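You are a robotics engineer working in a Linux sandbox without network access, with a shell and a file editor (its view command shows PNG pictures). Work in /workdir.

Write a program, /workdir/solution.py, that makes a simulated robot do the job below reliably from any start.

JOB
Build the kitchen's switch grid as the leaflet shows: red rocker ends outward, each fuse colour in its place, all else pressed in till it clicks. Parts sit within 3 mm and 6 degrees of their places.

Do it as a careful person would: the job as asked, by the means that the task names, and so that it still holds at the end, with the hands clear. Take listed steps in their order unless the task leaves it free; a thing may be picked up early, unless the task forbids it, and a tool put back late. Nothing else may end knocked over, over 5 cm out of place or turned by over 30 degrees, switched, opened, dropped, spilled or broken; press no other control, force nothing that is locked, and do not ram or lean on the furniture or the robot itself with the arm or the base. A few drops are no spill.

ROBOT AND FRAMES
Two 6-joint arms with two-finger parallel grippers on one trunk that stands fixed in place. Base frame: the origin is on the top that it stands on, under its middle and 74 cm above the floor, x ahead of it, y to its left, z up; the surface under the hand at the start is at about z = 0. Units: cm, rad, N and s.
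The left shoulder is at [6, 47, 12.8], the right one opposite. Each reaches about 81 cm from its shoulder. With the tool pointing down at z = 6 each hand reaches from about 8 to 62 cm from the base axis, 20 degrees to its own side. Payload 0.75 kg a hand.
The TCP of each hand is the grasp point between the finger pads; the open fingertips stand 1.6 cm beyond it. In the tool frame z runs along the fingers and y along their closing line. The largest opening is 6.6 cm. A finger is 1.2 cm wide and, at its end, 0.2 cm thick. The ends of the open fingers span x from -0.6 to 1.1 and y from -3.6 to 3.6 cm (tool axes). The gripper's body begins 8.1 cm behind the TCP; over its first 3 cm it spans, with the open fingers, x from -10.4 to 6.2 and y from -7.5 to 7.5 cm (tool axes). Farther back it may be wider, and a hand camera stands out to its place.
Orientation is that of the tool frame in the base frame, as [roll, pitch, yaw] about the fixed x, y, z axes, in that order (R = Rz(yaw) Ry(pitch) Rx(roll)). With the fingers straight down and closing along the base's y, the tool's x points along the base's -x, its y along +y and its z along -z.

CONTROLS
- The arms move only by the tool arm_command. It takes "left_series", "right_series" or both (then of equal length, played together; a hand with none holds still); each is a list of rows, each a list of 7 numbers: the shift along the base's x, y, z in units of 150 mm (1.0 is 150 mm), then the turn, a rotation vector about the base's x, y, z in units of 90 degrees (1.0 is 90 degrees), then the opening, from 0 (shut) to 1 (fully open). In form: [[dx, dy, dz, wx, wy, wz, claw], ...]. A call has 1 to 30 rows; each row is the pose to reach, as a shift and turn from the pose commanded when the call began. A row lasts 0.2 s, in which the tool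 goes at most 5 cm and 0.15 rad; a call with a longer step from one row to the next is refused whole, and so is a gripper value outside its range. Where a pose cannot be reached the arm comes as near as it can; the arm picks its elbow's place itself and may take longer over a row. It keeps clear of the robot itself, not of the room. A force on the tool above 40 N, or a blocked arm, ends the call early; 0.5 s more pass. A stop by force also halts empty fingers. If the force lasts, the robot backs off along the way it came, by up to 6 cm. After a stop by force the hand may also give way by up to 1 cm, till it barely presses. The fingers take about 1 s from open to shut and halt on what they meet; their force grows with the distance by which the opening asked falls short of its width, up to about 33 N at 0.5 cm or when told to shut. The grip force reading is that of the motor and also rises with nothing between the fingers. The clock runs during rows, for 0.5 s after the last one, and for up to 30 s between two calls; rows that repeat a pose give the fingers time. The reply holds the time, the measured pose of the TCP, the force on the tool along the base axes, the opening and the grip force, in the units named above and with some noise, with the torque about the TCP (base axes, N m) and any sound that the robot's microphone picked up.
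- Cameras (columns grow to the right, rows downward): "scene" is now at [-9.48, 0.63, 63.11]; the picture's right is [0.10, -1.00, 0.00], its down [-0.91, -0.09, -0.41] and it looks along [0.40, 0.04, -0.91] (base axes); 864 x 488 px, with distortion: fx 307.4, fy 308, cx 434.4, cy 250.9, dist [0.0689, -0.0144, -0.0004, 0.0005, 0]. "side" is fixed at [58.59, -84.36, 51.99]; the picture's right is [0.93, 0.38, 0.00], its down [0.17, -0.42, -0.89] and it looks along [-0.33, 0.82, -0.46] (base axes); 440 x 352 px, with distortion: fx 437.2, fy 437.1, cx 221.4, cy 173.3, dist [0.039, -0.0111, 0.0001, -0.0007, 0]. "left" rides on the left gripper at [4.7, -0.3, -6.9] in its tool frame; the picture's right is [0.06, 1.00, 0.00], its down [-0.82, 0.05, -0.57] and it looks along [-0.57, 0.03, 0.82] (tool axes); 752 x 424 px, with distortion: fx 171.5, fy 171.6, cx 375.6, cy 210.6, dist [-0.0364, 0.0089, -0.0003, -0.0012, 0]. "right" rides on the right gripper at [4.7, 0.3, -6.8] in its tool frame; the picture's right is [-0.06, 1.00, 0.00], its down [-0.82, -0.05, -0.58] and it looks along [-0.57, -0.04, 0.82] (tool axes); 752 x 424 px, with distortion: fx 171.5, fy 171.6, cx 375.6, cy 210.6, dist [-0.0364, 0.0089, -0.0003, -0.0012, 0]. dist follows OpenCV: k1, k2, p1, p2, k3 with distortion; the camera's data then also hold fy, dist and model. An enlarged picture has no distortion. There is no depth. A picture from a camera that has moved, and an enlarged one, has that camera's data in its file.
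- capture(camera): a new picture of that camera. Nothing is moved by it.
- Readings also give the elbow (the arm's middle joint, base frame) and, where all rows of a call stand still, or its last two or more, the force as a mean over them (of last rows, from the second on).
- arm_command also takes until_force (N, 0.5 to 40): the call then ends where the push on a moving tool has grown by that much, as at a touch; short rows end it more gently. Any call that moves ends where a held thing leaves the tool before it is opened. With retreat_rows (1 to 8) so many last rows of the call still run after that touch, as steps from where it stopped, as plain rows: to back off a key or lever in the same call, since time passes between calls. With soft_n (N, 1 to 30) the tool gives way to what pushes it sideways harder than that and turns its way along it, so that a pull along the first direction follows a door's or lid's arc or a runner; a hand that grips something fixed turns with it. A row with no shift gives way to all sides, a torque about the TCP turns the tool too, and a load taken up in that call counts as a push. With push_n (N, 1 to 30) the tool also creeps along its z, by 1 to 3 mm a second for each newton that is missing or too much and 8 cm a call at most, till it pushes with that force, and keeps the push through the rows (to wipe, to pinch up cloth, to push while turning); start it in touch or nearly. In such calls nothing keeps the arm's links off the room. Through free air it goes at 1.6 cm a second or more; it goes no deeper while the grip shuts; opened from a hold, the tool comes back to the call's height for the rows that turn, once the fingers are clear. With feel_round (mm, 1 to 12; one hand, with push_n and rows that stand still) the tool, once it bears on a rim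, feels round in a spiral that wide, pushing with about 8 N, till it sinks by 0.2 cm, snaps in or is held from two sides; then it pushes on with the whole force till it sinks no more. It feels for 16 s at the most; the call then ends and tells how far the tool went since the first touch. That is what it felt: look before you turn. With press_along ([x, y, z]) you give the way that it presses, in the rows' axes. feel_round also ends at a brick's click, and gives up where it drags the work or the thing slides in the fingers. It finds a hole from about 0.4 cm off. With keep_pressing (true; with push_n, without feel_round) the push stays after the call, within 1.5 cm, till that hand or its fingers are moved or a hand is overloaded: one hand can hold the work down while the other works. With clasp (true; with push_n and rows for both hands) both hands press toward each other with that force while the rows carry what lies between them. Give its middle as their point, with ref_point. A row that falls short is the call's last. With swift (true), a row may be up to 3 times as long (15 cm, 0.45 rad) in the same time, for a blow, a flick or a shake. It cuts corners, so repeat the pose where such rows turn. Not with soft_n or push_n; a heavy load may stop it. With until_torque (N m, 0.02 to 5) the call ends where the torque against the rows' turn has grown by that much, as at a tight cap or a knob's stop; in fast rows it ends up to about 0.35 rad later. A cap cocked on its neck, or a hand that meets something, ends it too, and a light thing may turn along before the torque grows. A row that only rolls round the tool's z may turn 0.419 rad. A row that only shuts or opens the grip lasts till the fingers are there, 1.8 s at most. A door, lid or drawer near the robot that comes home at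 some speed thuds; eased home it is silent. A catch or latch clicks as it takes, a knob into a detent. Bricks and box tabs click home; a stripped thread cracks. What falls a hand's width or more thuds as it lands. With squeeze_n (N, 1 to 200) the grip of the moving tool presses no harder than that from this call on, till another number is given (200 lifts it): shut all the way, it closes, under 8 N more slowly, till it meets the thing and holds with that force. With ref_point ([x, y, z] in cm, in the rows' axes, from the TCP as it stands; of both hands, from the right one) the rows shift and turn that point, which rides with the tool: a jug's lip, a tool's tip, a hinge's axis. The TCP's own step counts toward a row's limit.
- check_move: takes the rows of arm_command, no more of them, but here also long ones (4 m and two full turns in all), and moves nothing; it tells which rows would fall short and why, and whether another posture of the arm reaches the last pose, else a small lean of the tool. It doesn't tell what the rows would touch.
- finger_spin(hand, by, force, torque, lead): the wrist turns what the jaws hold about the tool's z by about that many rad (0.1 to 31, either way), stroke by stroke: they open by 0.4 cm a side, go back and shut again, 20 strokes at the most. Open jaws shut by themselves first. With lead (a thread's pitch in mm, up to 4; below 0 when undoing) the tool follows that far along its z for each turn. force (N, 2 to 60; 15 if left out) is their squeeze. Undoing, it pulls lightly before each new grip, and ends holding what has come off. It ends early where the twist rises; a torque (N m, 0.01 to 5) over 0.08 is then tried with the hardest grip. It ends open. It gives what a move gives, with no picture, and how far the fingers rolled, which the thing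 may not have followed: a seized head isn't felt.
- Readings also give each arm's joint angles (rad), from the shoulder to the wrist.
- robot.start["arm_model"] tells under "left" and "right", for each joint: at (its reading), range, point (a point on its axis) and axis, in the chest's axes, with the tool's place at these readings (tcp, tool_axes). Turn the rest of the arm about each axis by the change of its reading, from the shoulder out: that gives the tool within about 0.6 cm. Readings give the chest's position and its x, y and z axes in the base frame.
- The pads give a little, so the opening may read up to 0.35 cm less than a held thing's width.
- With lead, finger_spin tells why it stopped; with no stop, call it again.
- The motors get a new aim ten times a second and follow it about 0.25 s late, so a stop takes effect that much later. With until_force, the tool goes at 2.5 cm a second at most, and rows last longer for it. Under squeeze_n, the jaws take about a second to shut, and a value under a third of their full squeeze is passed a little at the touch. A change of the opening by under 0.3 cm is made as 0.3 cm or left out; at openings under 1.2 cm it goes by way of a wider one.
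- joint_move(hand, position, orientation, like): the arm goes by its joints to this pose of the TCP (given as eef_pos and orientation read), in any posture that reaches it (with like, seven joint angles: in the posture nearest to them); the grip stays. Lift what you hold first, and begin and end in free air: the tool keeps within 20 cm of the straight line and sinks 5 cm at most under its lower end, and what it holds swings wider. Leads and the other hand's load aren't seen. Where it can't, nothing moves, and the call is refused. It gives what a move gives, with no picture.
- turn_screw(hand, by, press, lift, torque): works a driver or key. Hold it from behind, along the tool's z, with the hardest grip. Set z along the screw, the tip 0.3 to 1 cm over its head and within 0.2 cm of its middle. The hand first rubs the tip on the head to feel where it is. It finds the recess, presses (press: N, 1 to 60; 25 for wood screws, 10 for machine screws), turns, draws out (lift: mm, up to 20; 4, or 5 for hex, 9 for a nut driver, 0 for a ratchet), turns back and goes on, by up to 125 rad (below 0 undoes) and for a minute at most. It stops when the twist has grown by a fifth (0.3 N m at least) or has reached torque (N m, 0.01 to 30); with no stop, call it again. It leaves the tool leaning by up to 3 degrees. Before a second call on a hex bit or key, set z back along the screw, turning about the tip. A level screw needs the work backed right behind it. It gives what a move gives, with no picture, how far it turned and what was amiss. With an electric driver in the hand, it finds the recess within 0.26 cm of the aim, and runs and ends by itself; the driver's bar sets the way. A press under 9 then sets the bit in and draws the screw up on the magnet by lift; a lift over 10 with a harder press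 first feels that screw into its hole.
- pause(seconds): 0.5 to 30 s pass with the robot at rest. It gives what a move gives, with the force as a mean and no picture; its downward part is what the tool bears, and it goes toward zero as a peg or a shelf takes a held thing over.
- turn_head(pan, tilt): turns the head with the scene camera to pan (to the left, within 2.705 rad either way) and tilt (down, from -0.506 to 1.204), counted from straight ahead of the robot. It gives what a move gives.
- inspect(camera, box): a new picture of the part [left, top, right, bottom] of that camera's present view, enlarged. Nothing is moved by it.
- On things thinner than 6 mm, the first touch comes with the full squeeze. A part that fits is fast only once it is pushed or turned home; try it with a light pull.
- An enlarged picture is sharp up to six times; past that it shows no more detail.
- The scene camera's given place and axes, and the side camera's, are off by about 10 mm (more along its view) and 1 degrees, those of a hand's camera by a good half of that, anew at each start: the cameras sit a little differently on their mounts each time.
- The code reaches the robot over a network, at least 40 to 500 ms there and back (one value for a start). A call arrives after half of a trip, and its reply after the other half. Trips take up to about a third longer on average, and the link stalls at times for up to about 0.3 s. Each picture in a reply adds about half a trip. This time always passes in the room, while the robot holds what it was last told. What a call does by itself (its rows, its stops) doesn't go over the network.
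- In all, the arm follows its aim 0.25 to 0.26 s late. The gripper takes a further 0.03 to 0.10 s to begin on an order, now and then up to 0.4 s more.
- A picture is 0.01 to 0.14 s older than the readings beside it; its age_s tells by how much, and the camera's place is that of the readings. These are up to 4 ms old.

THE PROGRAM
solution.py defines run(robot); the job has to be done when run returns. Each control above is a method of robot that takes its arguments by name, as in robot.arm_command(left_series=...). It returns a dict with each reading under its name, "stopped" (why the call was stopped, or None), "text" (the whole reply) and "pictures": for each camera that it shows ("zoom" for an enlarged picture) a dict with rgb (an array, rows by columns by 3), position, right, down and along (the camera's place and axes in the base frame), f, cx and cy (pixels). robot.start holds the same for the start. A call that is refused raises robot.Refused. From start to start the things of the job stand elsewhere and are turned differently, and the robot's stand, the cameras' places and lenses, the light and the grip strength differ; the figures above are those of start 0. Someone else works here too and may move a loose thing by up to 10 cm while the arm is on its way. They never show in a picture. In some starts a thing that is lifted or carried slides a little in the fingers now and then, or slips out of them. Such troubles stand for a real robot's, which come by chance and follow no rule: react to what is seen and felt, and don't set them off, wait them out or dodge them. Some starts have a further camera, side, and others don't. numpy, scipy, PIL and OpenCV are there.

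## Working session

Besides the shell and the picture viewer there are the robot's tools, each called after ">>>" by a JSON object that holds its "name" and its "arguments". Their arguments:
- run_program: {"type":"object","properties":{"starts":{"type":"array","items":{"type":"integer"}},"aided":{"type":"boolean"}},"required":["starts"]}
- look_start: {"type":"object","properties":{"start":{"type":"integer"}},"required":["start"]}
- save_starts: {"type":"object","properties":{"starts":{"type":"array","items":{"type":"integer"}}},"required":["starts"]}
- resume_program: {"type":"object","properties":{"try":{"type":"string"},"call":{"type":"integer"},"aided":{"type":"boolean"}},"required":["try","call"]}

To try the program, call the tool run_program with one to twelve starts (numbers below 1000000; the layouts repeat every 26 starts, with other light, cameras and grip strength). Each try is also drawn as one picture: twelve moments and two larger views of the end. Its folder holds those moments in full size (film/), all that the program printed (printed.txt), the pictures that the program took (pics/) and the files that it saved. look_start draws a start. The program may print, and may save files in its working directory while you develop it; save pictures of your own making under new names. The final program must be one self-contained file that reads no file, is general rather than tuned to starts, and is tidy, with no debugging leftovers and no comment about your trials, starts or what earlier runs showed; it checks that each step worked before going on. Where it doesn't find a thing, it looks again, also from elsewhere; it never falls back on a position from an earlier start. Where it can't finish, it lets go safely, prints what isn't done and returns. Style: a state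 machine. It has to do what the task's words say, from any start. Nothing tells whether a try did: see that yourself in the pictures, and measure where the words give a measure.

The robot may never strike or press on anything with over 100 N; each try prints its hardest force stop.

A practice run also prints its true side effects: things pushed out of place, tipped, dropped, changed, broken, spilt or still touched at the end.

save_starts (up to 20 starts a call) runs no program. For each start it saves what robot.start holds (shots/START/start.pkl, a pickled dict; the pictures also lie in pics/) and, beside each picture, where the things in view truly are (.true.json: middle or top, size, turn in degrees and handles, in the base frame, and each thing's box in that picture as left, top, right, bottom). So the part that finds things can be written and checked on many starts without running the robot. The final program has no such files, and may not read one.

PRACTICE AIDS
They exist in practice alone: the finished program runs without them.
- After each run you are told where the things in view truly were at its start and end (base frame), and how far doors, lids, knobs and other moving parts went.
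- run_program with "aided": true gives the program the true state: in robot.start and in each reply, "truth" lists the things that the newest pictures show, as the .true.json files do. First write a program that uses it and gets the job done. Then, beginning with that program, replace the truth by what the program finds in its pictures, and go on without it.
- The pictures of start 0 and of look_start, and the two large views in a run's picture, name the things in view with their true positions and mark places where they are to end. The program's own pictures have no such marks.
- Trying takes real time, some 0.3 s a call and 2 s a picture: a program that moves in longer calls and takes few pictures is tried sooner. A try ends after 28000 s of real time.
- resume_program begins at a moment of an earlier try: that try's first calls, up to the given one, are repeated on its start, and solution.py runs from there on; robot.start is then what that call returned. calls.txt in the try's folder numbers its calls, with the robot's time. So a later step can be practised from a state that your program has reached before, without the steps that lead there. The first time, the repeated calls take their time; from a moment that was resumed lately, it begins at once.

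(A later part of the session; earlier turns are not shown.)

```bash
cd /workdir; cat src/head.txt 2>/dev/null; cat src/a_geometry.py src/b_things.py src/c_vision.py
```

```text
import collections
import contextlib
import functools
import itertools

import cv2
import numpy as np
from scipy.spatial.transform import Rotation

# ---------------------------------------------------------------- poses (4 x 4, cm)

EX, EY, EZ = np.eye(3)


def unit(v):
    return v / np.maximum(np.linalg.norm(v, axis=-1, keepdims=True), 1e-12)


def rot(vector):
    return cv2.Rodrigues(np.asarray(vector, float))[0]


def rotvec(R):
    return Rotation.from_matrix(R).as_rotvec()


def pose(position=(0, 0, 0), R=None):
    T = np.eye(4)
    T[:3, 3] = position
    if R is not None:
        T[:3, :3] = R
    return T


def turn(axis, angle):
    return pose(R=rot(axis * angle))


def inv(T):
    return pose(-T[:3, :3].T @ T[:3, 3], T[:3, :3].T)


def apply(T, points):
    return np.asarray(points) @ T[:3, :3].T + T[:3, 3]


def shifted(T, shift):
    return pose(T[:3, 3] + shift, T[:3, :3])


def nudged(T, step):
    """T shifted by step[:3] and turned about its own origin by step[3:]."""
    return pose(T[:3, 3] + step[:3], rot(step[3:]) @ T[:3, :3])


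def offset(A, B):
    """The step that nudges B to A."""
    return np.r_[A[:3, 3] - B[:3, 3], rotvec(A[:3, :3] @ B[:3, :3].T)]


def gap(A, B):
    """Distance and angle between two poses."""
    step = offset(A, B)
    return np.linalg.norm(step[:3]), np.linalg.norm(step[3:])


def heading(T):
    return np.arctan2(T[1, 0] - T[0, 1], T[0, 0] + T[1, 1])


def lean(T):
    return np.arccos(np.clip(T[2, 2], -1, 1))


def level(x, y, z, yaw=0.0):
    return pose((x, y, z), rot(EZ * yaw))


def raised(T, height):
    """One pose or many, shifted up."""
    return T + np.outer((0, 0, height, 0), (0, 0, 0, 1))


def backed(T, distance):
    """One pose or many, shifted back along the own z."""
    return T @ pose((0, 0, -distance))


# ---------------------------------------------------------------- shapes

class Solid:
    """A convex body between two counter-clockwise rings of corners."""

    def __init__(self, low, high, colour):
        n = len(low)
        self.colour = colour
        self.corners = np.vstack([low, high]).astype(float)
        self.faces = [[i, (i + 1) % n, n + (i + 1) % n, n + i] for i in range(n)]
        self.faces += [list(range(n))[::-1], list(range(n, 2 * n))]
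        rings = [self.corners[face] for face in self.faces]
        self.normals = unit(np.array([np.cross(r, np.roll(r, -1, 0)).sum(0) for r in rings]))
        self.offsets = (self.corners @ self.normals.T).max(0)
        self.edges = []
        for i in range(n):
            j = (i + 1) % n
            self.edges += [(i, j, i, n), (n + i, n + j, i, n + 1), (j, n + j, i, j)]

    def moved(self, T):
        low, high = np.split(apply(T, self.corners), 2)
        return Solid(low, high, self.colour)


def prism(outline, z0, z1, colour, top=None):
    low, high = np.array(outline, float), np.array(outline if top is None else top, float)
    return Solid(np.c_[low, np.full(len(low), z0)], np.c_[high, np.full(len(high), z1)], colour)


def rectangle(x0, x1, y0, y1):
    return [(x0, y0), (x1, y0), (x1, y1), (x0, y1)]


def centred(width, length, x=0.0, y=0.0):
    return rectangle(x - width / 2, x + width / 2, y - length / 2, y + length / 2)


def circle(diameter, x=0.0, y=0.0, n=24):
    angles = np.arange(n) * 2 * np.pi / n
    return np.c_[x + diameter / 2 * np.cos(angles), y + diameter / 2 * np.sin(angles)]


def pierced(width, y0, y1, holes, z0, z1, colour):
    """Bars that make up a slab with rows of equal windows: holes is [(xs, y, width, length)]."""
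    outlines, start = [], y0
    for xs, y, wide, long in holes:
        outlines.append(rectangle(-width / 2, width / 2, start, y - long / 2))
        sides = [-width / 2] + [x + s * wide / 2 for x in xs for s in (-1, 1)] + [width / 2]
        outlines += [rectangle(a, b, y - long / 2, y + long / 2) for a, b in zip(sides[::2], sides[1::2])]
        start = y + long / 2
    outlines.append(rectangle(-width / 2, width / 2, start, y1))
    return [prism(outline, z0, z1, colour) for outline in outlines]


class Shape:
    """A union of convex solids, with sample points along its edges."""

    def __init__(self, solids, spacing=0.25):
        self.solids, self.spacing = solids, spacing
        self.corners = np.vstack([s.corners for s in solids])
        self.normals = np.vstack([s.normals for s in solids]).astype(np.float32)
        self.offsets = np.concatenate([s.offsets for s in solids]).astype(np.float32)
        self.first_face = np.cumsum([0] + [len(s.faces) for s in solids])[:-1]
        self.colours = np.array([s.colour for s in solids])
        self.solid_of = np.repeat(np.arange(len(solids)), [len(s.faces) for s in solids])
        self.low, self.high = self.corners.min(0), self.corners.max(0)
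        self.middle = (self.low + self.high) / 2
        self.radius = np.linalg.norm(self.corners - self.middle, axis=1).max()

    def depths(self, points):
        """For each solid and point: about the distance between them, negative inside."""
        return np.maximum.reduceat(self.normals @ points.T.astype(np.float32) - self.offsets[:, None], self.first_face)

    def cast(self, eye, rays):
        """Where rays from the eye meet the shape: the length (inf for a miss) and the face."""
        room = (self.offsets - self.normals @ eye.astype(np.float32))[:, None]
        rate = self.normals @ rays.T.astype(np.float32) + np.float32(1e-12)
        cross = room / rate
        enter = np.where(rate < 0, cross, -np.inf)
        first = np.maximum.reduceat(enter, self.first_face)
        last = np.minimum.reduceat(np.where(rate < 0, np.inf, cross), self.first_face)
        first[(first > last) | (first < 0)] = np.inf
        return first.min(0), np.where(self.solid_of[:, None] == first.argmin(0), enter, -np.inf).argmax(0)

    def edges(self):
        """Points, directions and both face normals; seams within one colour are left out."""
        rows = []
        for solid in self.solids:
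            for a, b, f, g in solid.edges:
                line = solid.corners[b] - solid.corners[a]
                count = int(np.linalg.norm(line) / self.spacing + 0.7)
                points = solid.corners[a] + np.outer((np.arange(count) + 0.5) / max(count, 1), line)
                rest = np.r_[unit(line), solid.normals[f], solid.normals[g], solid.colour]
                rows.append(np.c_[points, np.tile(rest, (count, 1))])
        table = np.vstack(rows)
        points, along, n1, n2 = (table[:, k:k + 3] for k in (0, 3, 6, 9))
        same = self.colours[:, None] == table[:, 12]
        keep = ~(self.depths(points + 0.01 * unit(n1 + n2)) < 0).any(0)
        for a, b in ((n1, n2), (n2, n1)):
            beyond = 0.02 * unit(a - b * (a * b).sum(1, keepdims=True)) - 0.004 * b
            keep &= ~((self.depths(points + beyond) < 0) & same).any(0)
        return [column[keep] for column in (points, along, n1, n2)]


# ---------------------------------------------------------------- the things of the job (cm)

MAT, WOOD, WHITE, GREY, SILVER, SLATE, BLACK, RED, BROWN, GOLD, HOLE, METAL, FINGER, UNKNOWN = range(14)

COLUMNS = (-4.2, -1.4, 1.4, 4.2)     # x of the four ways in the housing's frame; the key corner is at +x, +y
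ROW = 3.1                            # y of the switch row; the fuse row lies opposite
HOLES = (-3.4, 3.4)
FLOOR, FRAME_TOP, RIM = 1.9, 6.3, 6.7
BEZEL_TOP = 1.18                     # over the underside of a module's flange
BOARD_TOP = 1.2


def housing_shape():
    inside = 14.1
    solids = [prism(centred(18, 18), 0, 1.6, WOOD), prism(centred(inside, inside), 1.6, FLOOR, WHITE)]
    solids += pierced(14.6, -7.3, 7.3, [([0], 0, inside, inside)], 1.6, RIM, WHITE)
    solids += [prism(centred(1.4, 1.4, x, y), FLOOR, 5.5, WHITE) for x in (-6.35, 6.35) for y in (-6.35, 6.35)]
    solids += [prism(circle(1.96, x), FLOOR - 0.01, FLOOR + 0.005, HOLE) for x in HOLES]
    solids.append(prism([(7.05, 5.95), (7.05, 7.05), (5.95, 7.05)], 5.5, 6.3, GOLD))
    return Shape(solids, 0.4)


def frame_shape():
    solids = pierced(13.9, -6.95, 6.95, [(COLUMNS, y, 2.3, 4.1) for y in (-ROW, ROW)], -0.8, 0, SLATE)
    solids[-1] = prism([(-6.95, 5.15), (6.95, 5.15), (6.95, 5.9), (5.9, 6.95), (-6.95, 6.95)], -0.8, 0, SLATE)
    stripe = prism([(6.6, 5.5), (6.75, 5.7), (5.7, 6.75), (5.5, 6.6)], 0, 0.01, GOLD)
    return Shape(solids + [stripe], 0.4)


def plate_shape():
    windows = [(COLUMNS, -ROW, 2.24, 2.7), (COLUMNS, ROW, 2.24, 3.52)]
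    return Shape(pierced(14.8, -7.4, 7.4, windows, -0.55, 0, SILVER), 0.4)


def module_solids():
    solids = [prism(centred(1.9, 3.7), -2.4, -2.17, GREY, centred(2.2, 4.0)), prism(centred(2.2, 4.0), -2.17, 0, GREY),
              prism(centred(2.5, 4.6), 0, 0.25, WHITE)]
    for side, y in itertools.product((-1, 1), (-1.01, 1.01)):
        place = pose((1.1 * side, y, -1.725), rot(EY * side * np.pi / 2))
        solids.append(prism(circle(0.52, n=8), 0, 0.01, GOLD).moved(place))
    return solids


def switch_shape():
    rocker = pose((0, 0, 1.407), rot(EX * 0.126))
    ends = [prism(rectangle(-0.75, 0.75, a, b), -0.4, 0, colour).moved(rocker)
            for a, b, colour in ((-1.135, 0.416, WHITE), (0.416, 1.135, RED))]
    return Shape(module_solids() + [prism(centred(2.1, 3.4), 0.25, BEZEL_TOP, WHITE)] + ends, 0.2)


def holder_shape():
    bezel = pierced(2.1, -1.275, 1.275, [([0], 0, 1.15, 1.7)], 0.25, BEZEL_TOP, WHITE)
    return Shape(module_solids() + bezel + [prism(centred(1.15, 1.7), 0.25, 0.5, HOLE)], 0.2)


def carrier_shape(colour):
    sideways = pose(R=np.array([EY, EZ, EX]).T)
    stem = [bar.moved(sideways) for bar in pierced(1.6, -2.45, 0, [([0], -1.2, 0.8, 2.15)], -0.525, 0.525, colour)]
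    return Shape(stem + [prism(centred(0.65, 1.2), -2.7, -2.45, colour, centred(1.05, 1.6)),
                         prism(centred(1.4, 2.0), 0, 0.9, colour), prism(circle(0.5, n=6), -2.2, -0.2, METAL)], 0.15)


def grommet_shape():
    return Shape([prism(circle(1.5), -0.6, -0.35, BLACK, circle(1.9)), prism(circle(1.9), -0.35, 0, BLACK),
                  prism(circle(2.6), 0, 0.8, BLACK), prism(circle(2.6), 0.8, 0.9, BLACK, circle(2.4))], 0.3)


def switch_board_shape():
    return Shape([prism(centred(23, 28), 0, BOARD_TOP, WOOD)], 0.5)


def fuse_board_shape():
    rack = pierced(20, -12.6, -9.8, [((-8.1, -2.7, 2.7, 8.1), -11.2, 1.16, 1.75)], BOARD_TOP, 2.4, WOOD)
    return Shape([prism(centred(23, 28), 0, BOARD_TOP, WOOD)] + rack, 0.5)


@functools.lru_cache(maxsize=64)
def fingers_shape(opening):
    """Two wedges in the tip frame: the tool's frame, moved to the middle between the finger ends."""
    solids = []
    for side in (-1, 1):
        root, tip = (rectangle(x0, x1, *sorted(side * (opening / 2 + y) for y in ys))
                     for x0, x1, *ys in ((-2.58, 1.57, 0.6, 2.81), (-0.5, 0.5, -0.01, 0.16)))
        solids.append(prism(root, -5.6, 0, FINGER, tip))
    return Shape(solids, 0.1)


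FUSES = {'red fuse': RED, 'brown fuse': BROWN, 'black fuse': BLACK}
SHAPES = {'housing': housing_shape(), 'frame': frame_shape(), 'plate': plate_shape(), 'grommet': grommet_shape(),
          'switch board': switch_board_shape(), 'fuse board': fuse_board_shape(), 'switch': switch_shape(),
          'holder': holder_shape(), **{kind: carrier_shape(colour) for kind, colour in FUSES.items()}}
ARM_BASE = Shape([prism(circle(21), 0, 3, FINGER), prism(circle(14), 3, 20, FINGER)])
MAST = Shape([prism(circle(9, 3), 0, 9, FINGER), prism(circle(7, 1), 9, 40, FINGER)])
STAND = Shape([prism(centred(12.5, 12.5), 0, 2.1, WOOD)])    # the rails under the frame and the plate
HALF_TURN = turn(EZ, np.pi)


class Thing:
    """Something on the table: its kind, whether a close look has made that sure, and its pose."""

    def __init__(self, kind, T, sure=False):
        self.kind, self.T, self.sure = kind, T, sure

    @property
    def shape(self):
        return SHAPES[self.kind]

    @property
    def middle(self):
        return apply(self.T, self.shape.middle)

    def __iter__(self):
        return iter((self.shape, self.T))


class Seat:
    """Where a part belongs in the housing's frame.

    depth is how far the part travels once it has entered, play how high it may stand before it is pressed home."""

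    def __init__(self, kind, position, depth, play, ways=1):
        self.kind, self.depth, self.play = kind, depth, play
        self.poses = np.array([level(*position, 2 * np.pi * k / ways) for k in range(ways)])
        self.filled = False

    def nearest(self, housing, T):
        """Of the poses that the part may have in this seat, the one that is turned most like T."""
        candidates = housing @ self.poses
        return candidates[(candidates[:, :3, :3] * T[:3, :3]).sum((1, 2)).argmax()]


def leaflet():
    """The steps of the job, each a list of seats."""
    fuses = ('brown fuse', 'red fuse', 'brown fuse', 'black fuse')
    return [[Seat('grommet', (x, 0, FLOOR), 0.6, 0.3, 24) for x in HOLES],
            [Seat('frame', (0, 0, FRAME_TOP), 1.2, 0.45)],
            [Seat('switch', (x, ROW, FRAME_TOP), 2.4, 0.9) for x in COLUMNS],
            [Seat('holder', (x, -ROW, FRAME_TOP), 2.4, 0.9, 2) for x in COLUMNS],
            [Seat(kind, (x, -ROW, FRAME_TOP + BEZEL_TOP), 2.7, 0.9, 2) for kind, x in zip(fuses, COLUMNS)],
            [Seat('plate', (0, 0, RIM + 0.55), 0.78, 0.55)]]


# ---------------------------------------------------------------- pictures

# For each colour, as logarithms: red and blue against green, their spreads, darkest, lightest and usual brightness
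# against the mat.
PALETTE = np.array([
    (-0.16, -0.18, 0.045, 0.05, -1.2, 0.3, 0.0),    # MAT
    (0.13, -0.25, 0.055, 0.075, -1.0, 0.45, 0.0),   # WOOD
    (0.0, -0.01, 0.035, 0.05, -0.15, 1.0, 0.45),    # WHITE
    (-0.02, 0.04, 0.045, 0.06, -0.85, 0.2, -0.1),   # GREY
    (0.0, 0.0, 0.035, 0.05, -0.5, 0.6, 0.25),       # SILVER
    (-0.01, 0.03, 0.05, 0.08, -2.0, -0.45, -0.7),   # SLATE
    (0.02, -0.03, 0.06, 0.085, -3.0, -0.65, -1.0),  # BLACK
    (1.15, -0.1, 0.3, 0.15, -2.0, -0.3, -0.8),      # RED
    (0.305, -0.31, 0.055, 0.115, -1.5, -0.2, -0.5), # BROWN
    (0.25, -0.85, 0.13, 0.3, -0.9, 0.4, 0.0),       # GOLD
    (0.05, -0.08, 0.15, 0.2, -3.0, -0.2, -1.0),     # HOLE
    (0.03, -0.03, 0.12, 0.12, -1.0, 0.7, 0.0),      # METAL
    (0.0, -0.02, 0.07, 0.1, -3.0, -0.3, -0.9),      # FINGER
    (0.0, 0.0, 9.0, 9.0, -9.0, 9.0, 0.0),           # UNKNOWN
], np.float32)
NEUTRAL_OVER_MAT = np.array([0.165, 0.0, 0.19])


def colour_cast(rgb):
    """The factors that make white neutral, found from the green mat; None where too little of it shows."""
    logs = np.log(cv2.GaussianBlur(rgb, (0, 0), 1.5)[::2, ::2].reshape(-1, 3) + 4.0)
    tones = logs - logs[:, 1:2]
    mat = (tones[:, 0] + tones[:, 2] < -0.25) & (tones[:, 0] < 0.04) & (logs[:, 1] > 3.9) & (logs[:, 1] < 5.2)
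    return np.exp(-np.median(tones[mat], 0) - NEUTRAL_OVER_MAT) if mat.mean() > 0.02 else None


def likeness(tones, colour):
    """How well tones (brightness, red, blue in the last axis) go with a colour or an array of colours: 0 to 1."""
    red, blue, red_spread, blue_spread, darkest, lightest, _ = np.moveaxis(PALETTE[colour], -1, 0)
    light = tones[..., 0]
    outside = np.maximum(np.maximum(darkest - light, light - lightest), 0) / np.float32(0.15)
    miss = ((tones[..., 1] - red) / red_spread) ** 2 + ((tones[..., 2] - blue) / blue_spread) ** 2 + outside ** 2
    return 1 / (1 + (miss / 4) ** 2)


class View:
    """An undistorted picture, its colours set against the mat's, and the pose of its camera."""

    def __init__(self, picture, T, cast):
        self.T, self.f, self.centre = T, picture['f'], np.array([picture['cx'], picture['cy']])
        self.rgb = picture['rgb']
        self.size = np.array(self.rgb.shape[1::-1])
        smooth = cv2.GaussianBlur(self.rgb.astype(np.float32), (0, 0), 0.8)
        balanced = smooth * cast.astype(np.float32)
        burnt = np.clip((smooth.max(2, keepdims=True) - 235) / 15, 0, 1) * (smooth.min(2, keepdims=True) > 205)
        balanced += burnt * (balanced[..., 1:2] - balanced)
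        sample = self.tones(balanced[::6, ::6] / 130).reshape(-1, 3) * (0, 1, 1)
        ground = np.maximum(likeness(sample, MAT), likeness(sample, WOOD)) > 0.7
        green = balanced[::6, ::6, 1].ravel()
        brightness = np.percentile(green[ground], 65) if ground.mean() > 0.05 else 130.0
        self.image = balanced / np.float32(np.clip(brightness, 70, 200))

    @staticmethod
    def tones(colours):
        logs = np.log(colours + np.float32(0.05))
        green = logs[..., 1]
        return np.stack([green - np.float32(0.05), logs[..., 0] - green, logs[..., 2] - green], -1)

    def pixels(self, points):
        seen = apply(inv(self.T), points)
        return self.f * seen[..., :2] / np.maximum(seen[..., 2:], 0.5) + self.centre

    def rays(self, pixels):
        flat = (np.asarray(pixels) - self.centre) / self.f
        return unit(np.concatenate([flat, np.ones_like(flat[..., :1])], -1) @ self.T[:3, :3].T)

    def shows(self, pixels, margin=3):
        return ((pixels > margin) & (pixels < self.size - 1 - margin)).all(-1)

    def painted(self, placed):
        """For each pixel about the colour that some shapes give it, the mat's where they leave it free or are of wood."""
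        canvas = np.full(self.image.shape[:2], MAT, np.uint8)
        solids = [(apply(T, solid.corners), solid.colour) for shape, T in placed for solid in shape.solids if solid.colour != WOOD]
        for corners, colour in sorted(solids, key=lambda entry: entry[0][:, 2].max()):
            cv2.fillConvexPoly(canvas, cv2.convexHull(self.pixels(corners).astype(np.int32)), colour)
        return canvas

    def colours(self, pixels):
        """The colours at a two-dimensional array of pixels."""
        return cv2.remap(self.image, pixels.astype(np.float32), None, cv2.INTER_LINEAR, borderMode=cv2.BORDER_REPLICATE)


def trace(placed, eye, rays):
    """What rays meet among (shape, pose) pairs: length, colour, face normal and the pair's index (-1 for none)."""
    length, colour = np.full(len(rays), np.inf), np.full(len(rays), UNKNOWN)
    normal, index = np.tile(EZ, (len(rays), 1)), np.full(len(rays), -1)
    for k, (shape, T) in enumerate(placed):
        towards = apply(T, shape.middle) - eye
        near = np.flatnonzero(towards @ towards - np.maximum(rays @ towards, 0) ** 2 < shape.radius ** 2)
        if len(near):
            reach, face = shape.cast(apply(inv(T), eye), rays[near] @ T[:3, :3])
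            first = reach < length[near]
            near, face = near[first], face[first]
            length[near], colour[near] = reach[first], shape.colours[shape.solid_of[face]]
            normal[near], index[near] = shape.normals[face] @ T[:3, :3].T, k
    return length, colour, normal, index


class Outline:
    """The edges of some shapes that a view should show, with the colours to be expected on both sides."""

    def __init__(self, view, placed, others=(), most=900):
        eye = view.T[:3, 3]
        rows = []
        for shape, T in placed:
            points, along, n1, n2 = shape.edges
            sight = apply(inv(T), eye) - points
            front1, front2 = (sight * n1).sum(1) > 0, (sight * n2).sum(1) > 0
            keep = (front1 != front2) | (front1 & ((n1 * n2).sum(1) < 0.85))
            rows.append(np.c_[apply(T, points[keep]), along[keep] @ T[:3, :3].T])
        rows = np.vstack(rows)
        rows = rows[view.shows(view.pixels(rows[:, :3]), 5) & ((rows[:, :3] - eye) @ view.T[:3, 2] > 1)]
        if len(rows) > most:
            rows = rows[np.linspace(0, len(rows) - 1, most).astype(int)]
        points, along = rows[:, :3], rows[:, 3:]
        pixels, across = self.project(view, points, along)
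        rays = view.rays(np.vstack([pixels - 1.8 * across, pixels, pixels + 1.8 * across]))
        length, colour, normal, _ = (np.array(np.split(a, 3)) for a in trace([*placed, *others], eye, rays))
        distance = np.linalg.norm(points - eye, axis=1)
        light = PALETTE[colour, 6] + 0.35 * (normal[..., 2] - 1)
        light += np.where((colour == UNKNOWN) & np.isin(colour[::-1], (GREY, BROWN, RED)), np.nan, 0)
        bent = (normal[0] * normal[2]).sum(1) < 0.85
        distinct = (colour[0] != colour[2]) | bent | (np.abs(np.minimum(length[0], 1e4) - np.minimum(length[2], 1e4)) > 0.5)
        keep = (length[1] > distance - 0.12) & (length.min(0) > distance - 1.0) & distinct & (colour[::2] != FINGER).any(0)
        self.points, self.along, self.sides = points[keep], along[keep], colour[::2, keep]
        self.step = np.nan_to_num(light[2] - light[0])[keep]

    @staticmethod
    def project(view, points, along):
        pixels = view.pixels(points)
        tangent = unit(view.pixels(points + 0.01 * along) - pixels)
        return pixels, tangent[:, ::-1] * (-1, 1)

    def search(self, view, motion, reach):
        """For each edge point after the motion: the best pixel within reach across the edge, and its worth."""
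        pixels, across = self.project(view, apply(motion, self.points), self.along @ motion[:3, :3].T)
        steps = np.arange(-reach - 2, reach + 3)
        line = pixels[:, None] + steps[:, None] * across[:, None]
        aside = across[:, None, ::-1] * (-1.2, 1.2)
        colours = (view.colours(line) + view.colours(line + aside) + view.colours(line - aside)) / 3
        tones = view.tones(colours)
        before, after = tones[:, :-4], tones[:, 4:]
        left, right = self.sides[0][:, None], self.sides[1][:, None]
        fitting = (0.12 + 0.88 * likeness(before, left)) * (0.12 + 0.88 * likeness(after, right))
        fitting *= 1 - 0.6 * np.where(left == UNKNOWN, likeness(before, right), (right == UNKNOWN) * likeness(after, left))
        fitting *= np.where((after[..., 0] - before[..., 0]) * self.step[:, None] * (np.abs(self.step[:, None]) > 0.2) < 0, 0.25, 1)
        slope = np.linalg.norm(colours[:, 2:] - colours[:, :-2], axis=2)
        peak = (slope[:, 1:-1] >= slope[:, :-2]) & (slope[:, 1:-1] > slope[:, 2:])
        contrast = slope[:, 1:-1] / (colours[:, 2:-2, 1] + 0.3)
        worth = peak * fitting * contrast ** 2 / (contrast ** 2 + 0.06 ** 2)
        best = (worth * np.exp(-(steps[2:-2] / (1.3 * reach)) ** 2)).argmax(1)
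        rows = np.arange(len(best))
        a, b, c = (slope[rows, best + k] for k in range(3))
        shift = steps[2:-2][best] + np.clip(0.5 * (a - c) / np.minimum(a - 2 * b + c, -1e-6), -1, 1)
        return pixels + shift[:, None] * across, across, worth[rows, best]


class Fit:
    """Shapes moved as one body till their edges lie on those of a view.

    T is the body's pose, information its weight as a nudge, and support the share of edges that were found.
    spread is what is known beforehand: six standard deviations or a 6 x 6 information matrix."""

    def __init__(self, view, placed, T, others=(), reaches=(10, 6, 3, 2), spread=(2, 2, 2, 0.3, 0.3, 0.3), most=900):
        prior = np.diag(1 / np.square(spread)) if np.ndim(spread) == 1 else spread
        self.T, self.information, self.support, self.count = T, np.zeros((6, 6)), 0.0, 0
        eye, (right, down, ahead) = view.T[:3, 3], view.T[:3, :3].T
        for stage, reach in enumerate(reaches):
            if stage % 2 == 0:
                drawn = self.T
                outline = Outline(view, [(shape, drawn @ inv(T) @ own) for shape, own in placed], others, most)
                if len(outline.points) < 8:
                    self.support = 0.0
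                    return
            found, across, worth = outline.search(view, self.T @ inv(drawn), reach)
            sideways = across @ np.array([right, down])
            planes = sideways - ((found - view.centre) / view.f * across).sum(1)[:, None] * ahead
            for tolerance in np.maximum(reach / np.array([1.2, 2.0, 3.0]), 0.7):
                points = apply(self.T @ inv(drawn), outline.points)
                gradient = planes * (view.f / np.maximum((points - eye) @ ahead, 0.5))[:, None]
                miss = -(gradient * (points - eye)).sum(1)
                J = np.c_[gradient, np.cross(points - self.T[:3, 3], gradient)]
                weight = worth / (1 + (miss / tolerance) ** 2) ** 2 / max(1.0, tolerance) ** 2 / 4
                self.information = J.T @ (J * weight[:, None])
                pull = J.T @ (weight * miss) + prior @ offset(T, self.T)
                self.T = nudged(self.T, np.linalg.solve(self.information + prior, pull))
        self.count = len(worth)
        self.support = float((worth * np.exp(-0.5 * miss ** 2)).mean())
```

```bash
cd /workdir; cat src/d_search.py src/e_chain.py
```

```text
# ---------------------------------------------------------------- finding things in pictures

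def square_grid(count, step):
    """Points (x, y) of a grid about the origin, as an array of rows and columns."""
    line = (np.arange(count) - (count - 1) / 2) * step
    return np.stack(np.meshgrid(line, line), -1)


def sight_axes(rays):
    """For each ray a rotation whose z runs along it."""
    side = unit(np.cross(rays, np.where(np.abs(rays[..., :1]) < 0.9, EX, EY)))
    return np.stack([side, np.cross(rays, side), rays], -1)


class Cover:
    """How a thing's colours agree with the pixels that it would cover, apart from what the others hide."""

    def __init__(self, view, thing, others=(), count=40):
        eye = view.T[:3, 3]
        step = 2 * thing.shape.radius / count
        points = thing.middle + square_grid(count, step).reshape(-1, 2) @ sight_axes(unit(thing.middle - eye))[:, :2].T
        pixels = view.pixels(points)
        (length, colour), (beyond, behind) = (trace(placed, eye, unit(points - eye))[:2] for placed in ([thing], others))
        own = (length < beyond) & view.shows(pixels)
        self.colour, self.area = colour[own], own.sum() * step ** 2
        tones = view.tones(view.colours(pixels[None])[0, own])
        self.match = likeness(tones, self.colour)
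        ground = np.maximum(likeness(tones, MAT), likeness(tones, WOOD))
        ground = np.maximum(ground, 0.7 * likeness(tones, behind[own]) * (behind[own] != UNKNOWN))
        self.gain = float((1.4 * self.match - 0.4 - 0.8 * ground).sum() * step ** 2)
        around = ~own & np.isin(behind, (WOOD, UNKNOWN)) & view.shows(pixels)
        tones = view.tones(view.colours(pixels[None])[0, around])
        self.spill = float(likeness(tones, thing.shape.colours[0]).sum() / (around.sum() + 50))

    def share(self, colour):
        return float(self.match[self.colour == colour].sum() / ((self.colour == colour).sum() + 1))


def find_level_thing(view, placed, height, yaws, middle, span):
    """Level poses within span of the middle where some shapes go best with the view's colours, the best first."""
    eye, step = view.T[:3, 3], 0.5
    top = height + placed[0][0].high[2]
    count = int(2 * placed[0][0].radius / step) + 12
    around = square_grid(count + int(2 * span / step), step)
    pixels = view.pixels(np.dstack([around + middle, np.full(around.shape[:2], top)]))
    tones, shown = view.tones(view.colours(pixels)), view.shows(pixels)
    evidence = {colour: 2 * likeness(tones, colour) - 1 for colour in (SLATE, SILVER)}
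    evidence[WOOD] = likeness(tones, WOOD) - likeness(tones, MAT)
    evidence[WHITE] = 2 * np.maximum(likeness(tones, WHITE), likeness(tones, GREY)) - 1
    rays = unit(np.c_[square_grid(count, step).reshape(-1, 2) + middle, np.full(count ** 2, top)] - eye)
    found = []
    for yaw in yaws:
        colours = trace([(shape, level(*middle, height, yaw) @ T) for shape, T in placed], eye, rays)[1].reshape(count, count)
        scores, area = 0, 0
        for colour in evidence.keys() & set(colours.ravel()):
            inside = (colours == colour).astype(np.float32)
            near = cv2.dilate(inside, np.ones((7, 7)))
            scores = scores + cv2.matchTemplate((evidence[colour] * shown).astype(np.float32), 2 * inside - near, cv2.TM_CCORR)
            area += near.sum()
        _, score, _, corner = cv2.minMaxLoc(scores)
        found.append((score / area, level(*(middle + np.array(corner) * step - span), height, yaw)))
    return [T for _, T in sorted(found, key=lambda entry: -entry[0])]


class Templates:
    """Small pictures of a part from all sides, for a first guess at its pose."""

    SIDE = 22

    def __init__(self, shape, colours):
        self.shape, self.step = shape, (2 * shape.radius + 0.3) / self.SIDE
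        count = 3 * self.SIDE
        grid = square_grid(count, self.step / 3).reshape(-1, 2)
        heights = 1 - (np.arange(180) + 0.5) / 90
        angles = np.arange(180) * np.pi * (3 - 5 ** 0.5)
        sights = np.c_[np.sqrt(1 - heights ** 2)[:, None] * np.c_[np.cos(angles), np.sin(angles)], heights]
        pictures, turns = [], []
        for axes in sight_axes(sights[sights[:, 0] > 0]):
            eye = shape.middle - 35 * axes[:, 2]
            colour = trace([(shape, np.eye(4))], eye, unit(35 * axes[:, 2] + grid @ axes[:, :2].T))[1].reshape(count, count)
            layers = np.dstack([colour == c for c in colours] + [colour != UNKNOWN]).astype(np.float32)
            for angle in np.arange(0, 360, 15):
                spin = cv2.getRotationMatrix2D(((count - 1) / 2, (count - 1) / 2), float(-angle), 1)
                pictures.append(cv2.resize(cv2.warpAffine(layers, spin, (count, count)), (self.SIDE, self.SIDE),
                                           interpolation=cv2.INTER_AREA).ravel())
                turns.append(rot(EZ * np.radians(angle)) @ axes.T)
        self.pictures, self.turns = np.array(pictures), np.array(turns)

    def guesses(self, view, layers, points, ups, most, each):
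        """For the best few of the points: the likeliest poses of a part whose middle lies there, first
        in any turn and then in the stances that have one of the ups upward."""
        axes = sight_axes(unit(points - view.T[:3, 3]))
        grid = square_grid(self.SIDE, self.step).reshape(-1, 2)
        pixels = view.pixels(points[:, None] + grid @ axes[:, :, :2].transpose(0, 2, 1)).astype(np.float32)
        patches = cv2.remap(layers, pixels, None, cv2.INTER_LINEAR).reshape(len(points), -1)
        scores = patches @ self.pictures.T * self.step ** 2
        groups = []
        while len(groups) < most and scores.max() > 0.05 * self.shape.radius ** 2:
            apart = np.linalg.norm(points - points[scores.max(1).argmax()], axis=1)
            near = np.flatnonzero(apart < 0.3 * self.shape.radius)
            best, where = scores[near].max(0), near[scores[near].argmax(0)]
            turns = axes[where] @ self.turns
            found = poses(points[where] - turns @ self.shape.middle, turns)
            standing = [k for up in ups for k in self.unlike(np.where(turns[:, 2] @ up > 0.96, best, -np.inf), 2)
                        if best[k] > best.max() - 0.25 * self.shape.radius ** 2]
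            groups.append((found[self.unlike(best, each)], found[standing]))
            scores[apart < 0.8 * self.shape.radius] = -np.inf
        return groups

    def unlike(self, scores, count):
        """The numbers of the best pictures that differ clearly in their turn."""
        scores, numbers = scores.copy(), []
        while len(numbers) < count and scores.max() > -np.inf:
            numbers.append(scores.argmax())
            for alike in (self.turns[numbers[-1]], self.turns[numbers[-1]] * (-1, -1, 1)):
                scores[(self.turns * alike).sum((1, 2)) > 1 + 2 * np.cos(0.5)] = -np.inf
        return numbers


FAMILIES = {'module': ('holder', (WHITE, GREY)), 'grommet': ('grommet', (BLACK,)),
            **{kind: (kind, (colour, METAL)) for kind, colour in FUSES.items()}}


def stances(x_lean, y_lean):
    """What is upward in a part's frame as it stands on its foot, its head or one of its sides."""
    sides = [rot(axis * way * np.radians(angle)) @ EZ for axis, angle in ((EY, x_lean), (EX, y_lean)) for way in (-1, 1)]
    return np.array([EZ, -EZ, *sides])


UPS = {'module': stances(86, 88), 'grommet': stances(90, 62), **dict.fromkeys(FUSES, stances(86, 86))}
FREE, ON_TABLE = (1, 1, 1, 0.3, 0.3, 0.3), (0.8, 0.8, 0.02, 0.006, 0.006, 0.3)
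KINS = (('grommet',), ('frame',), ('switch', 'holder'), tuple(FUSES), ('plate',))


def kin_of(kind):
    """The kinds that can be taken for this one."""
    return next(kinds for kinds in KINS if kind in kinds)


def family_of(kind):
    return 'module' if kind in ('switch', 'holder') else kind


@functools.lru_cache(maxsize=None)
def templates(family):
    kind, colours = FAMILIES['red fuse' if family in FUSES else family]
    return templates('red fuse') if family in FUSES and family != 'red fuse' else Templates(SHAPES[kind], colours)


class Sighting(Thing):
    """A small part fitted to a view, with a score for how much of the picture it explains."""

    def __init__(self, view, kind, T, others, reach=0.5, spread=FREE):
        shape = SHAPES[kind]
        scale = view.f / np.linalg.norm(apply(T, shape.middle) - view.T[:3, 3])
        first = int(np.clip(reach * scale, 3, 22))
        self.fit = Fit(view, [(shape, T)], T, others, (first, (first + 2) // 2, (first + 8) // 4, 2), spread, 260)
        super().__init__(kind, self.fit.T)
        self.cover, self.spread, self.eye = Cover(view, self, others), spread, view.T[:3, 3]
        self.score = self.cover.gain + self.cover.area * (0.8 * self.fit.support + 0.1 * (spread is ON_TABLE) * (1 + (kind in FUSES)))
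        self.quality = self.score / max(self.cover.area, 0.6 * shape.radius ** 2)
        self.plausible = self.quality > 0.55 and self.fit.support > 0.2 and self.cover.spill < 0.1 + 0.7 * self.fit.support * self.quality


def rested(thing, eye, relief):
    """The thing's pose, slid along the line of sight till it touches what is under it."""
    sight = unit(thing.middle - eye)
    shifts = np.arange(-5, 5, 0.025)[:, None] * sight
    points = apply(thing.T, thing.shape.corners) + shifts[:, None]
    free = np.flatnonzero((points[..., 2] >= relief.at(points, -0.4)).all(1))
    return shifted(thing.T, shifts[free[-1] if len(free) else 0])


def toppled(kind, T):
    """The turn of a part in the stance nearest to a pose."""
    ups = UPS[family_of(kind)]
    up = T[:3, :3] @ ups[(ups @ T[2, :3]).argmax()]
    return rot(unit(np.cross(up, EZ)) * np.arccos(min(up[2], 1))) @ T[:3, :3]


def standing(view, kind, T, others, relief):
    """The sighting of a part in the stance nearest to a pose, as a list that is empty if it cannot stand there."""
    shape, R = SHAPES[kind], toppled(kind, T)
    T = pose(apply(T, shape.middle) - R @ shape.middle, R)
    for reach in (0.5, 0.25):
        T = rested(Thing(kind, T), view.T[:3, 3], relief)
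        sighting = Sighting(view, kind, T, others, reach, ON_TABLE)
        T = sighting.T
        if abs(rested(sighting, view.T[:3, 3], relief)[2, 3] - T[2, 3]) < 0.15:
            borne = relief.at(sighting.middle, 0.4) > apply(T, shape.corners)[:, 2].min() - 0.15
            return [sighting] if borne else []
    return []


def best_sighting(view, kind, free, stood, others, relief):
    """The best fit from some guesses at a part's pose: in any turn, and in its stances."""
    best = max((Sighting(view, kind, T, others) for T in free), key=lambda s: s.score)
    if kind != 'grommet' and best.quality > 0.25:
        best = max([best, *(s for T in [best.T, *stood] for s in standing(view, kind, T, others, relief))], key=lambda s: s.score)
    if kind != 'grommet' and best.quality > 0.5 and best.spread is FREE:
        about_middle = [pose(best.shape.middle) @ turn(axis, angle) @ pose(-best.shape.middle)
                        for axis, angle in ((EZ, -1), (EZ, -0.5), (EZ, 0.5), (EZ, 1), (EX, -0.3), (EX, 0.3), (EY, -0.3), (EY, 0.3))]
        best = max([best, *(Sighting(view, kind, best.T @ T, others) for T in about_middle)], key=lambda s: s.score)
    if family_of(kind) == 'module' and best.quality > 0.5:
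        best = variants(view, best, others)[0]
    return best


def variants(view, sighting, others):
    """The part as each of its kin, and as a switch either way round, the likeliest first."""
    found = [Sighting(view, kind, sighting.T @ T, others, 0.25, sighting.spread) for kind in kin_of(sighting.kind)
             for T in [np.eye(4), HALF_TURN][:1 + (kind == 'switch')]]
    for variant in found:
        if variant.kind not in FUSES:
            variant.score += 2 * variant.cover.share(RED) + variant.cover.share(HOLE)
    return sorted(found, key=lambda s: -s.score)


def identified(view, sighting, others, known):
    """The sighting as the kind that the view clearly shows, or else as the thing that it was known for."""
    found = variants(view, sighting, others)
    close = [s for s in found if s.score > found[0].score - 0.5]
    best = max(close, key=lambda s: (s.kind == known.kind, s.T[:3, 1] @ known.T[:3, 1]))
    best.sure = len(close) == 1 or (known.sure and best.kind == known.kind)
    print('    variants', [(s.kind, round(float(s.score), 2)) for s in found])  # dev
    return best


def find_parts(view, families, points, others, relief, most=6, each=5, thorough=False):
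    """Sightings of small parts whose middles lie at about some of the points; if thorough, also in front of the others."""
    eye = view.T[:3, 3]
    scale = view.f / np.median(np.linalg.norm(points - eye, axis=1))
    pixels = view.pixels(points)
    points, pixels = points[view.shows(pixels)], pixels[view.shows(pixels)].astype(int)
    if not len(points):
        return []
    tones = view.tones(view.image)
    ground = np.maximum(likeness(tones, MAT), likeness(tones, WOOD))
    expected = view.painted(others)
    explained = (expected != MAT) * (likeness(tones, expected) if thorough else np.float32(1))
    free = 1 - cv2.dilate(explained, None)
    sightings = []
    for family in families:
        kind, colours = FAMILIES[family]
        layers = np.dstack([1.4 * likeness(tones, colour) for colour in colours] + [-0.4 - 0.8 * ground]) * free[..., None]
        width = int(scale * (2.2 if family == 'module' else 1.3))
        filled = layers[..., :-1].max(2) if family == 'module' else layers[..., 0]
        likely = cv2.blur(filled * (1 - ground), (width, width)) - 1.2 * cv2.blur(filled * (1 - ground), (5 * width, 5 * width))
        likely = likely[pixels[:, 1], pixels[:, 0]]
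        chosen = np.argsort(-likely)[:min(700, (likely > (0.45 if family == 'module' else 0.3)).sum())]
        if not len(chosen):
            continue
        layers = cv2.GaussianBlur(layers, (0, 0), 0.35 * scale * templates(family).step)
        for loose, stood in templates(family).guesses(view, layers, points[chosen], UPS[family], most, each):
            sightings.append(best_sighting(view, kind, loose, stood, others, relief))
    return sightings


# ---------------------------------------------------------------- kinematics

def spin(axis, angles):
    """Rotations about the x, y or z axis (0, 1, 2) for an array of angles."""
    R = np.zeros(np.shape(angles) + (3, 3))
    a, b = (axis + 1) % 3, (axis + 2) % 3
    R[..., axis, axis] = 1
    R[..., a, a] = R[..., b, b] = np.cos(angles)
    R[..., b, a] = np.sin(angles)
    R[..., a, b] = -R[..., b, a]
    return R


def poses(positions, R):
    T = np.zeros(np.broadcast_shapes(np.shape(positions)[:-1], R.shape[:-2]) + (4, 4))
    T[..., :3, :3], T[..., :3, 3], T[..., 3, 3] = R, positions, 1
    return T


class Chain:
    """One arm's six joints: waist, shoulder, elbow, forearm roll, wrist and tool roll."""

    AXES = (2, 1, 1, 0, 1, 0)
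    TOOL = np.array([-EZ, EY, EX]).T

    def __init__(self, model, chest):
        real = [k for k, axis in enumerate(model['axis']) if np.any(axis)]
        at, limits, points, axes = (np.array(model[key])[real] for key in ('at', 'range', 'point', 'axis'))
        self.shoulder = points[1] + chest
        self.upper, self.fore, self.hand = np.linalg.norm(np.diff([*points[[1, 2, 4]], model['tcp']], axis=0), axis=1)
        q = self.angles(pose(model['tcp'] + chest, np.array(model['tool_axes']).T))
        signs = np.sign((self.joints(q)[0] * axes).sum(1))
        self.limits = np.sort(q[:, None] + signs[:, None] * (limits - at[:, None]), axis=1)

    def joints(self, q):
        """Each joint's axis and a point on it, and the tool's pose."""
        R, point, axes, points = np.eye(3), self.shoulder, [], []
        for angle, axis, length in zip(q, self.AXES, (0, self.upper, self.fore, 0, self.hand, 0)):
            R = R @ spin(axis, angle)
            axes.append(R[:, axis])
            points.append(point)
            point = point + length * R[:, 0]
        return np.array(axes), np.array(points), pose(point, R @ self.TOOL)

    def tool(self, q):
        return self.joints(q)[2]

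    def jacobian(self, q, point):
        """How each joint nudges a frame that rides with the tool at this point."""
        axes, points, _ = self.joints(q)
        return np.vstack([np.cross(axes, point - points).T, axes.T])

    def levers(self, q):
        """How far each joint lifts the hand's weight, in units of 30 cm per rad."""
        return self.jacobian(q, apply(self.tool(q), (-2, 0, -12)))[2] / 30

    def angles(self, T):
        """The joint angles for tool poses; the elbow is straight where they are out of reach."""
        x, y, z = np.moveaxis(T[..., :3, 3] - self.hand * T[..., :3, 2] - self.shoulder, -1, 0)
        waist, far = np.arctan2(y, x), np.sqrt(x * x + y * y + z * z)
        elbow = np.arccos(np.clip((far ** 2 - self.upper ** 2 - self.fore ** 2) / (2 * self.upper * self.fore), -1, 1))
        shoulder = -np.arctan2(z, np.hypot(x, y)) - np.arctan2(self.fore * np.sin(elbow), self.upper + self.fore * np.cos(elbow))
        M = spin(1, -shoulder - elbow) @ spin(2, -waist) @ T[..., :3, :3] @ self.TOOL.T
        return np.stack([waist, shoulder, elbow, np.arctan2(M[..., 1, 0], -M[..., 2, 0]),
                         np.arccos(np.clip(M[..., 0, 0], -1, 1)), np.arctan2(M[..., 0, 1], M[..., 0, 2])], -1)
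```

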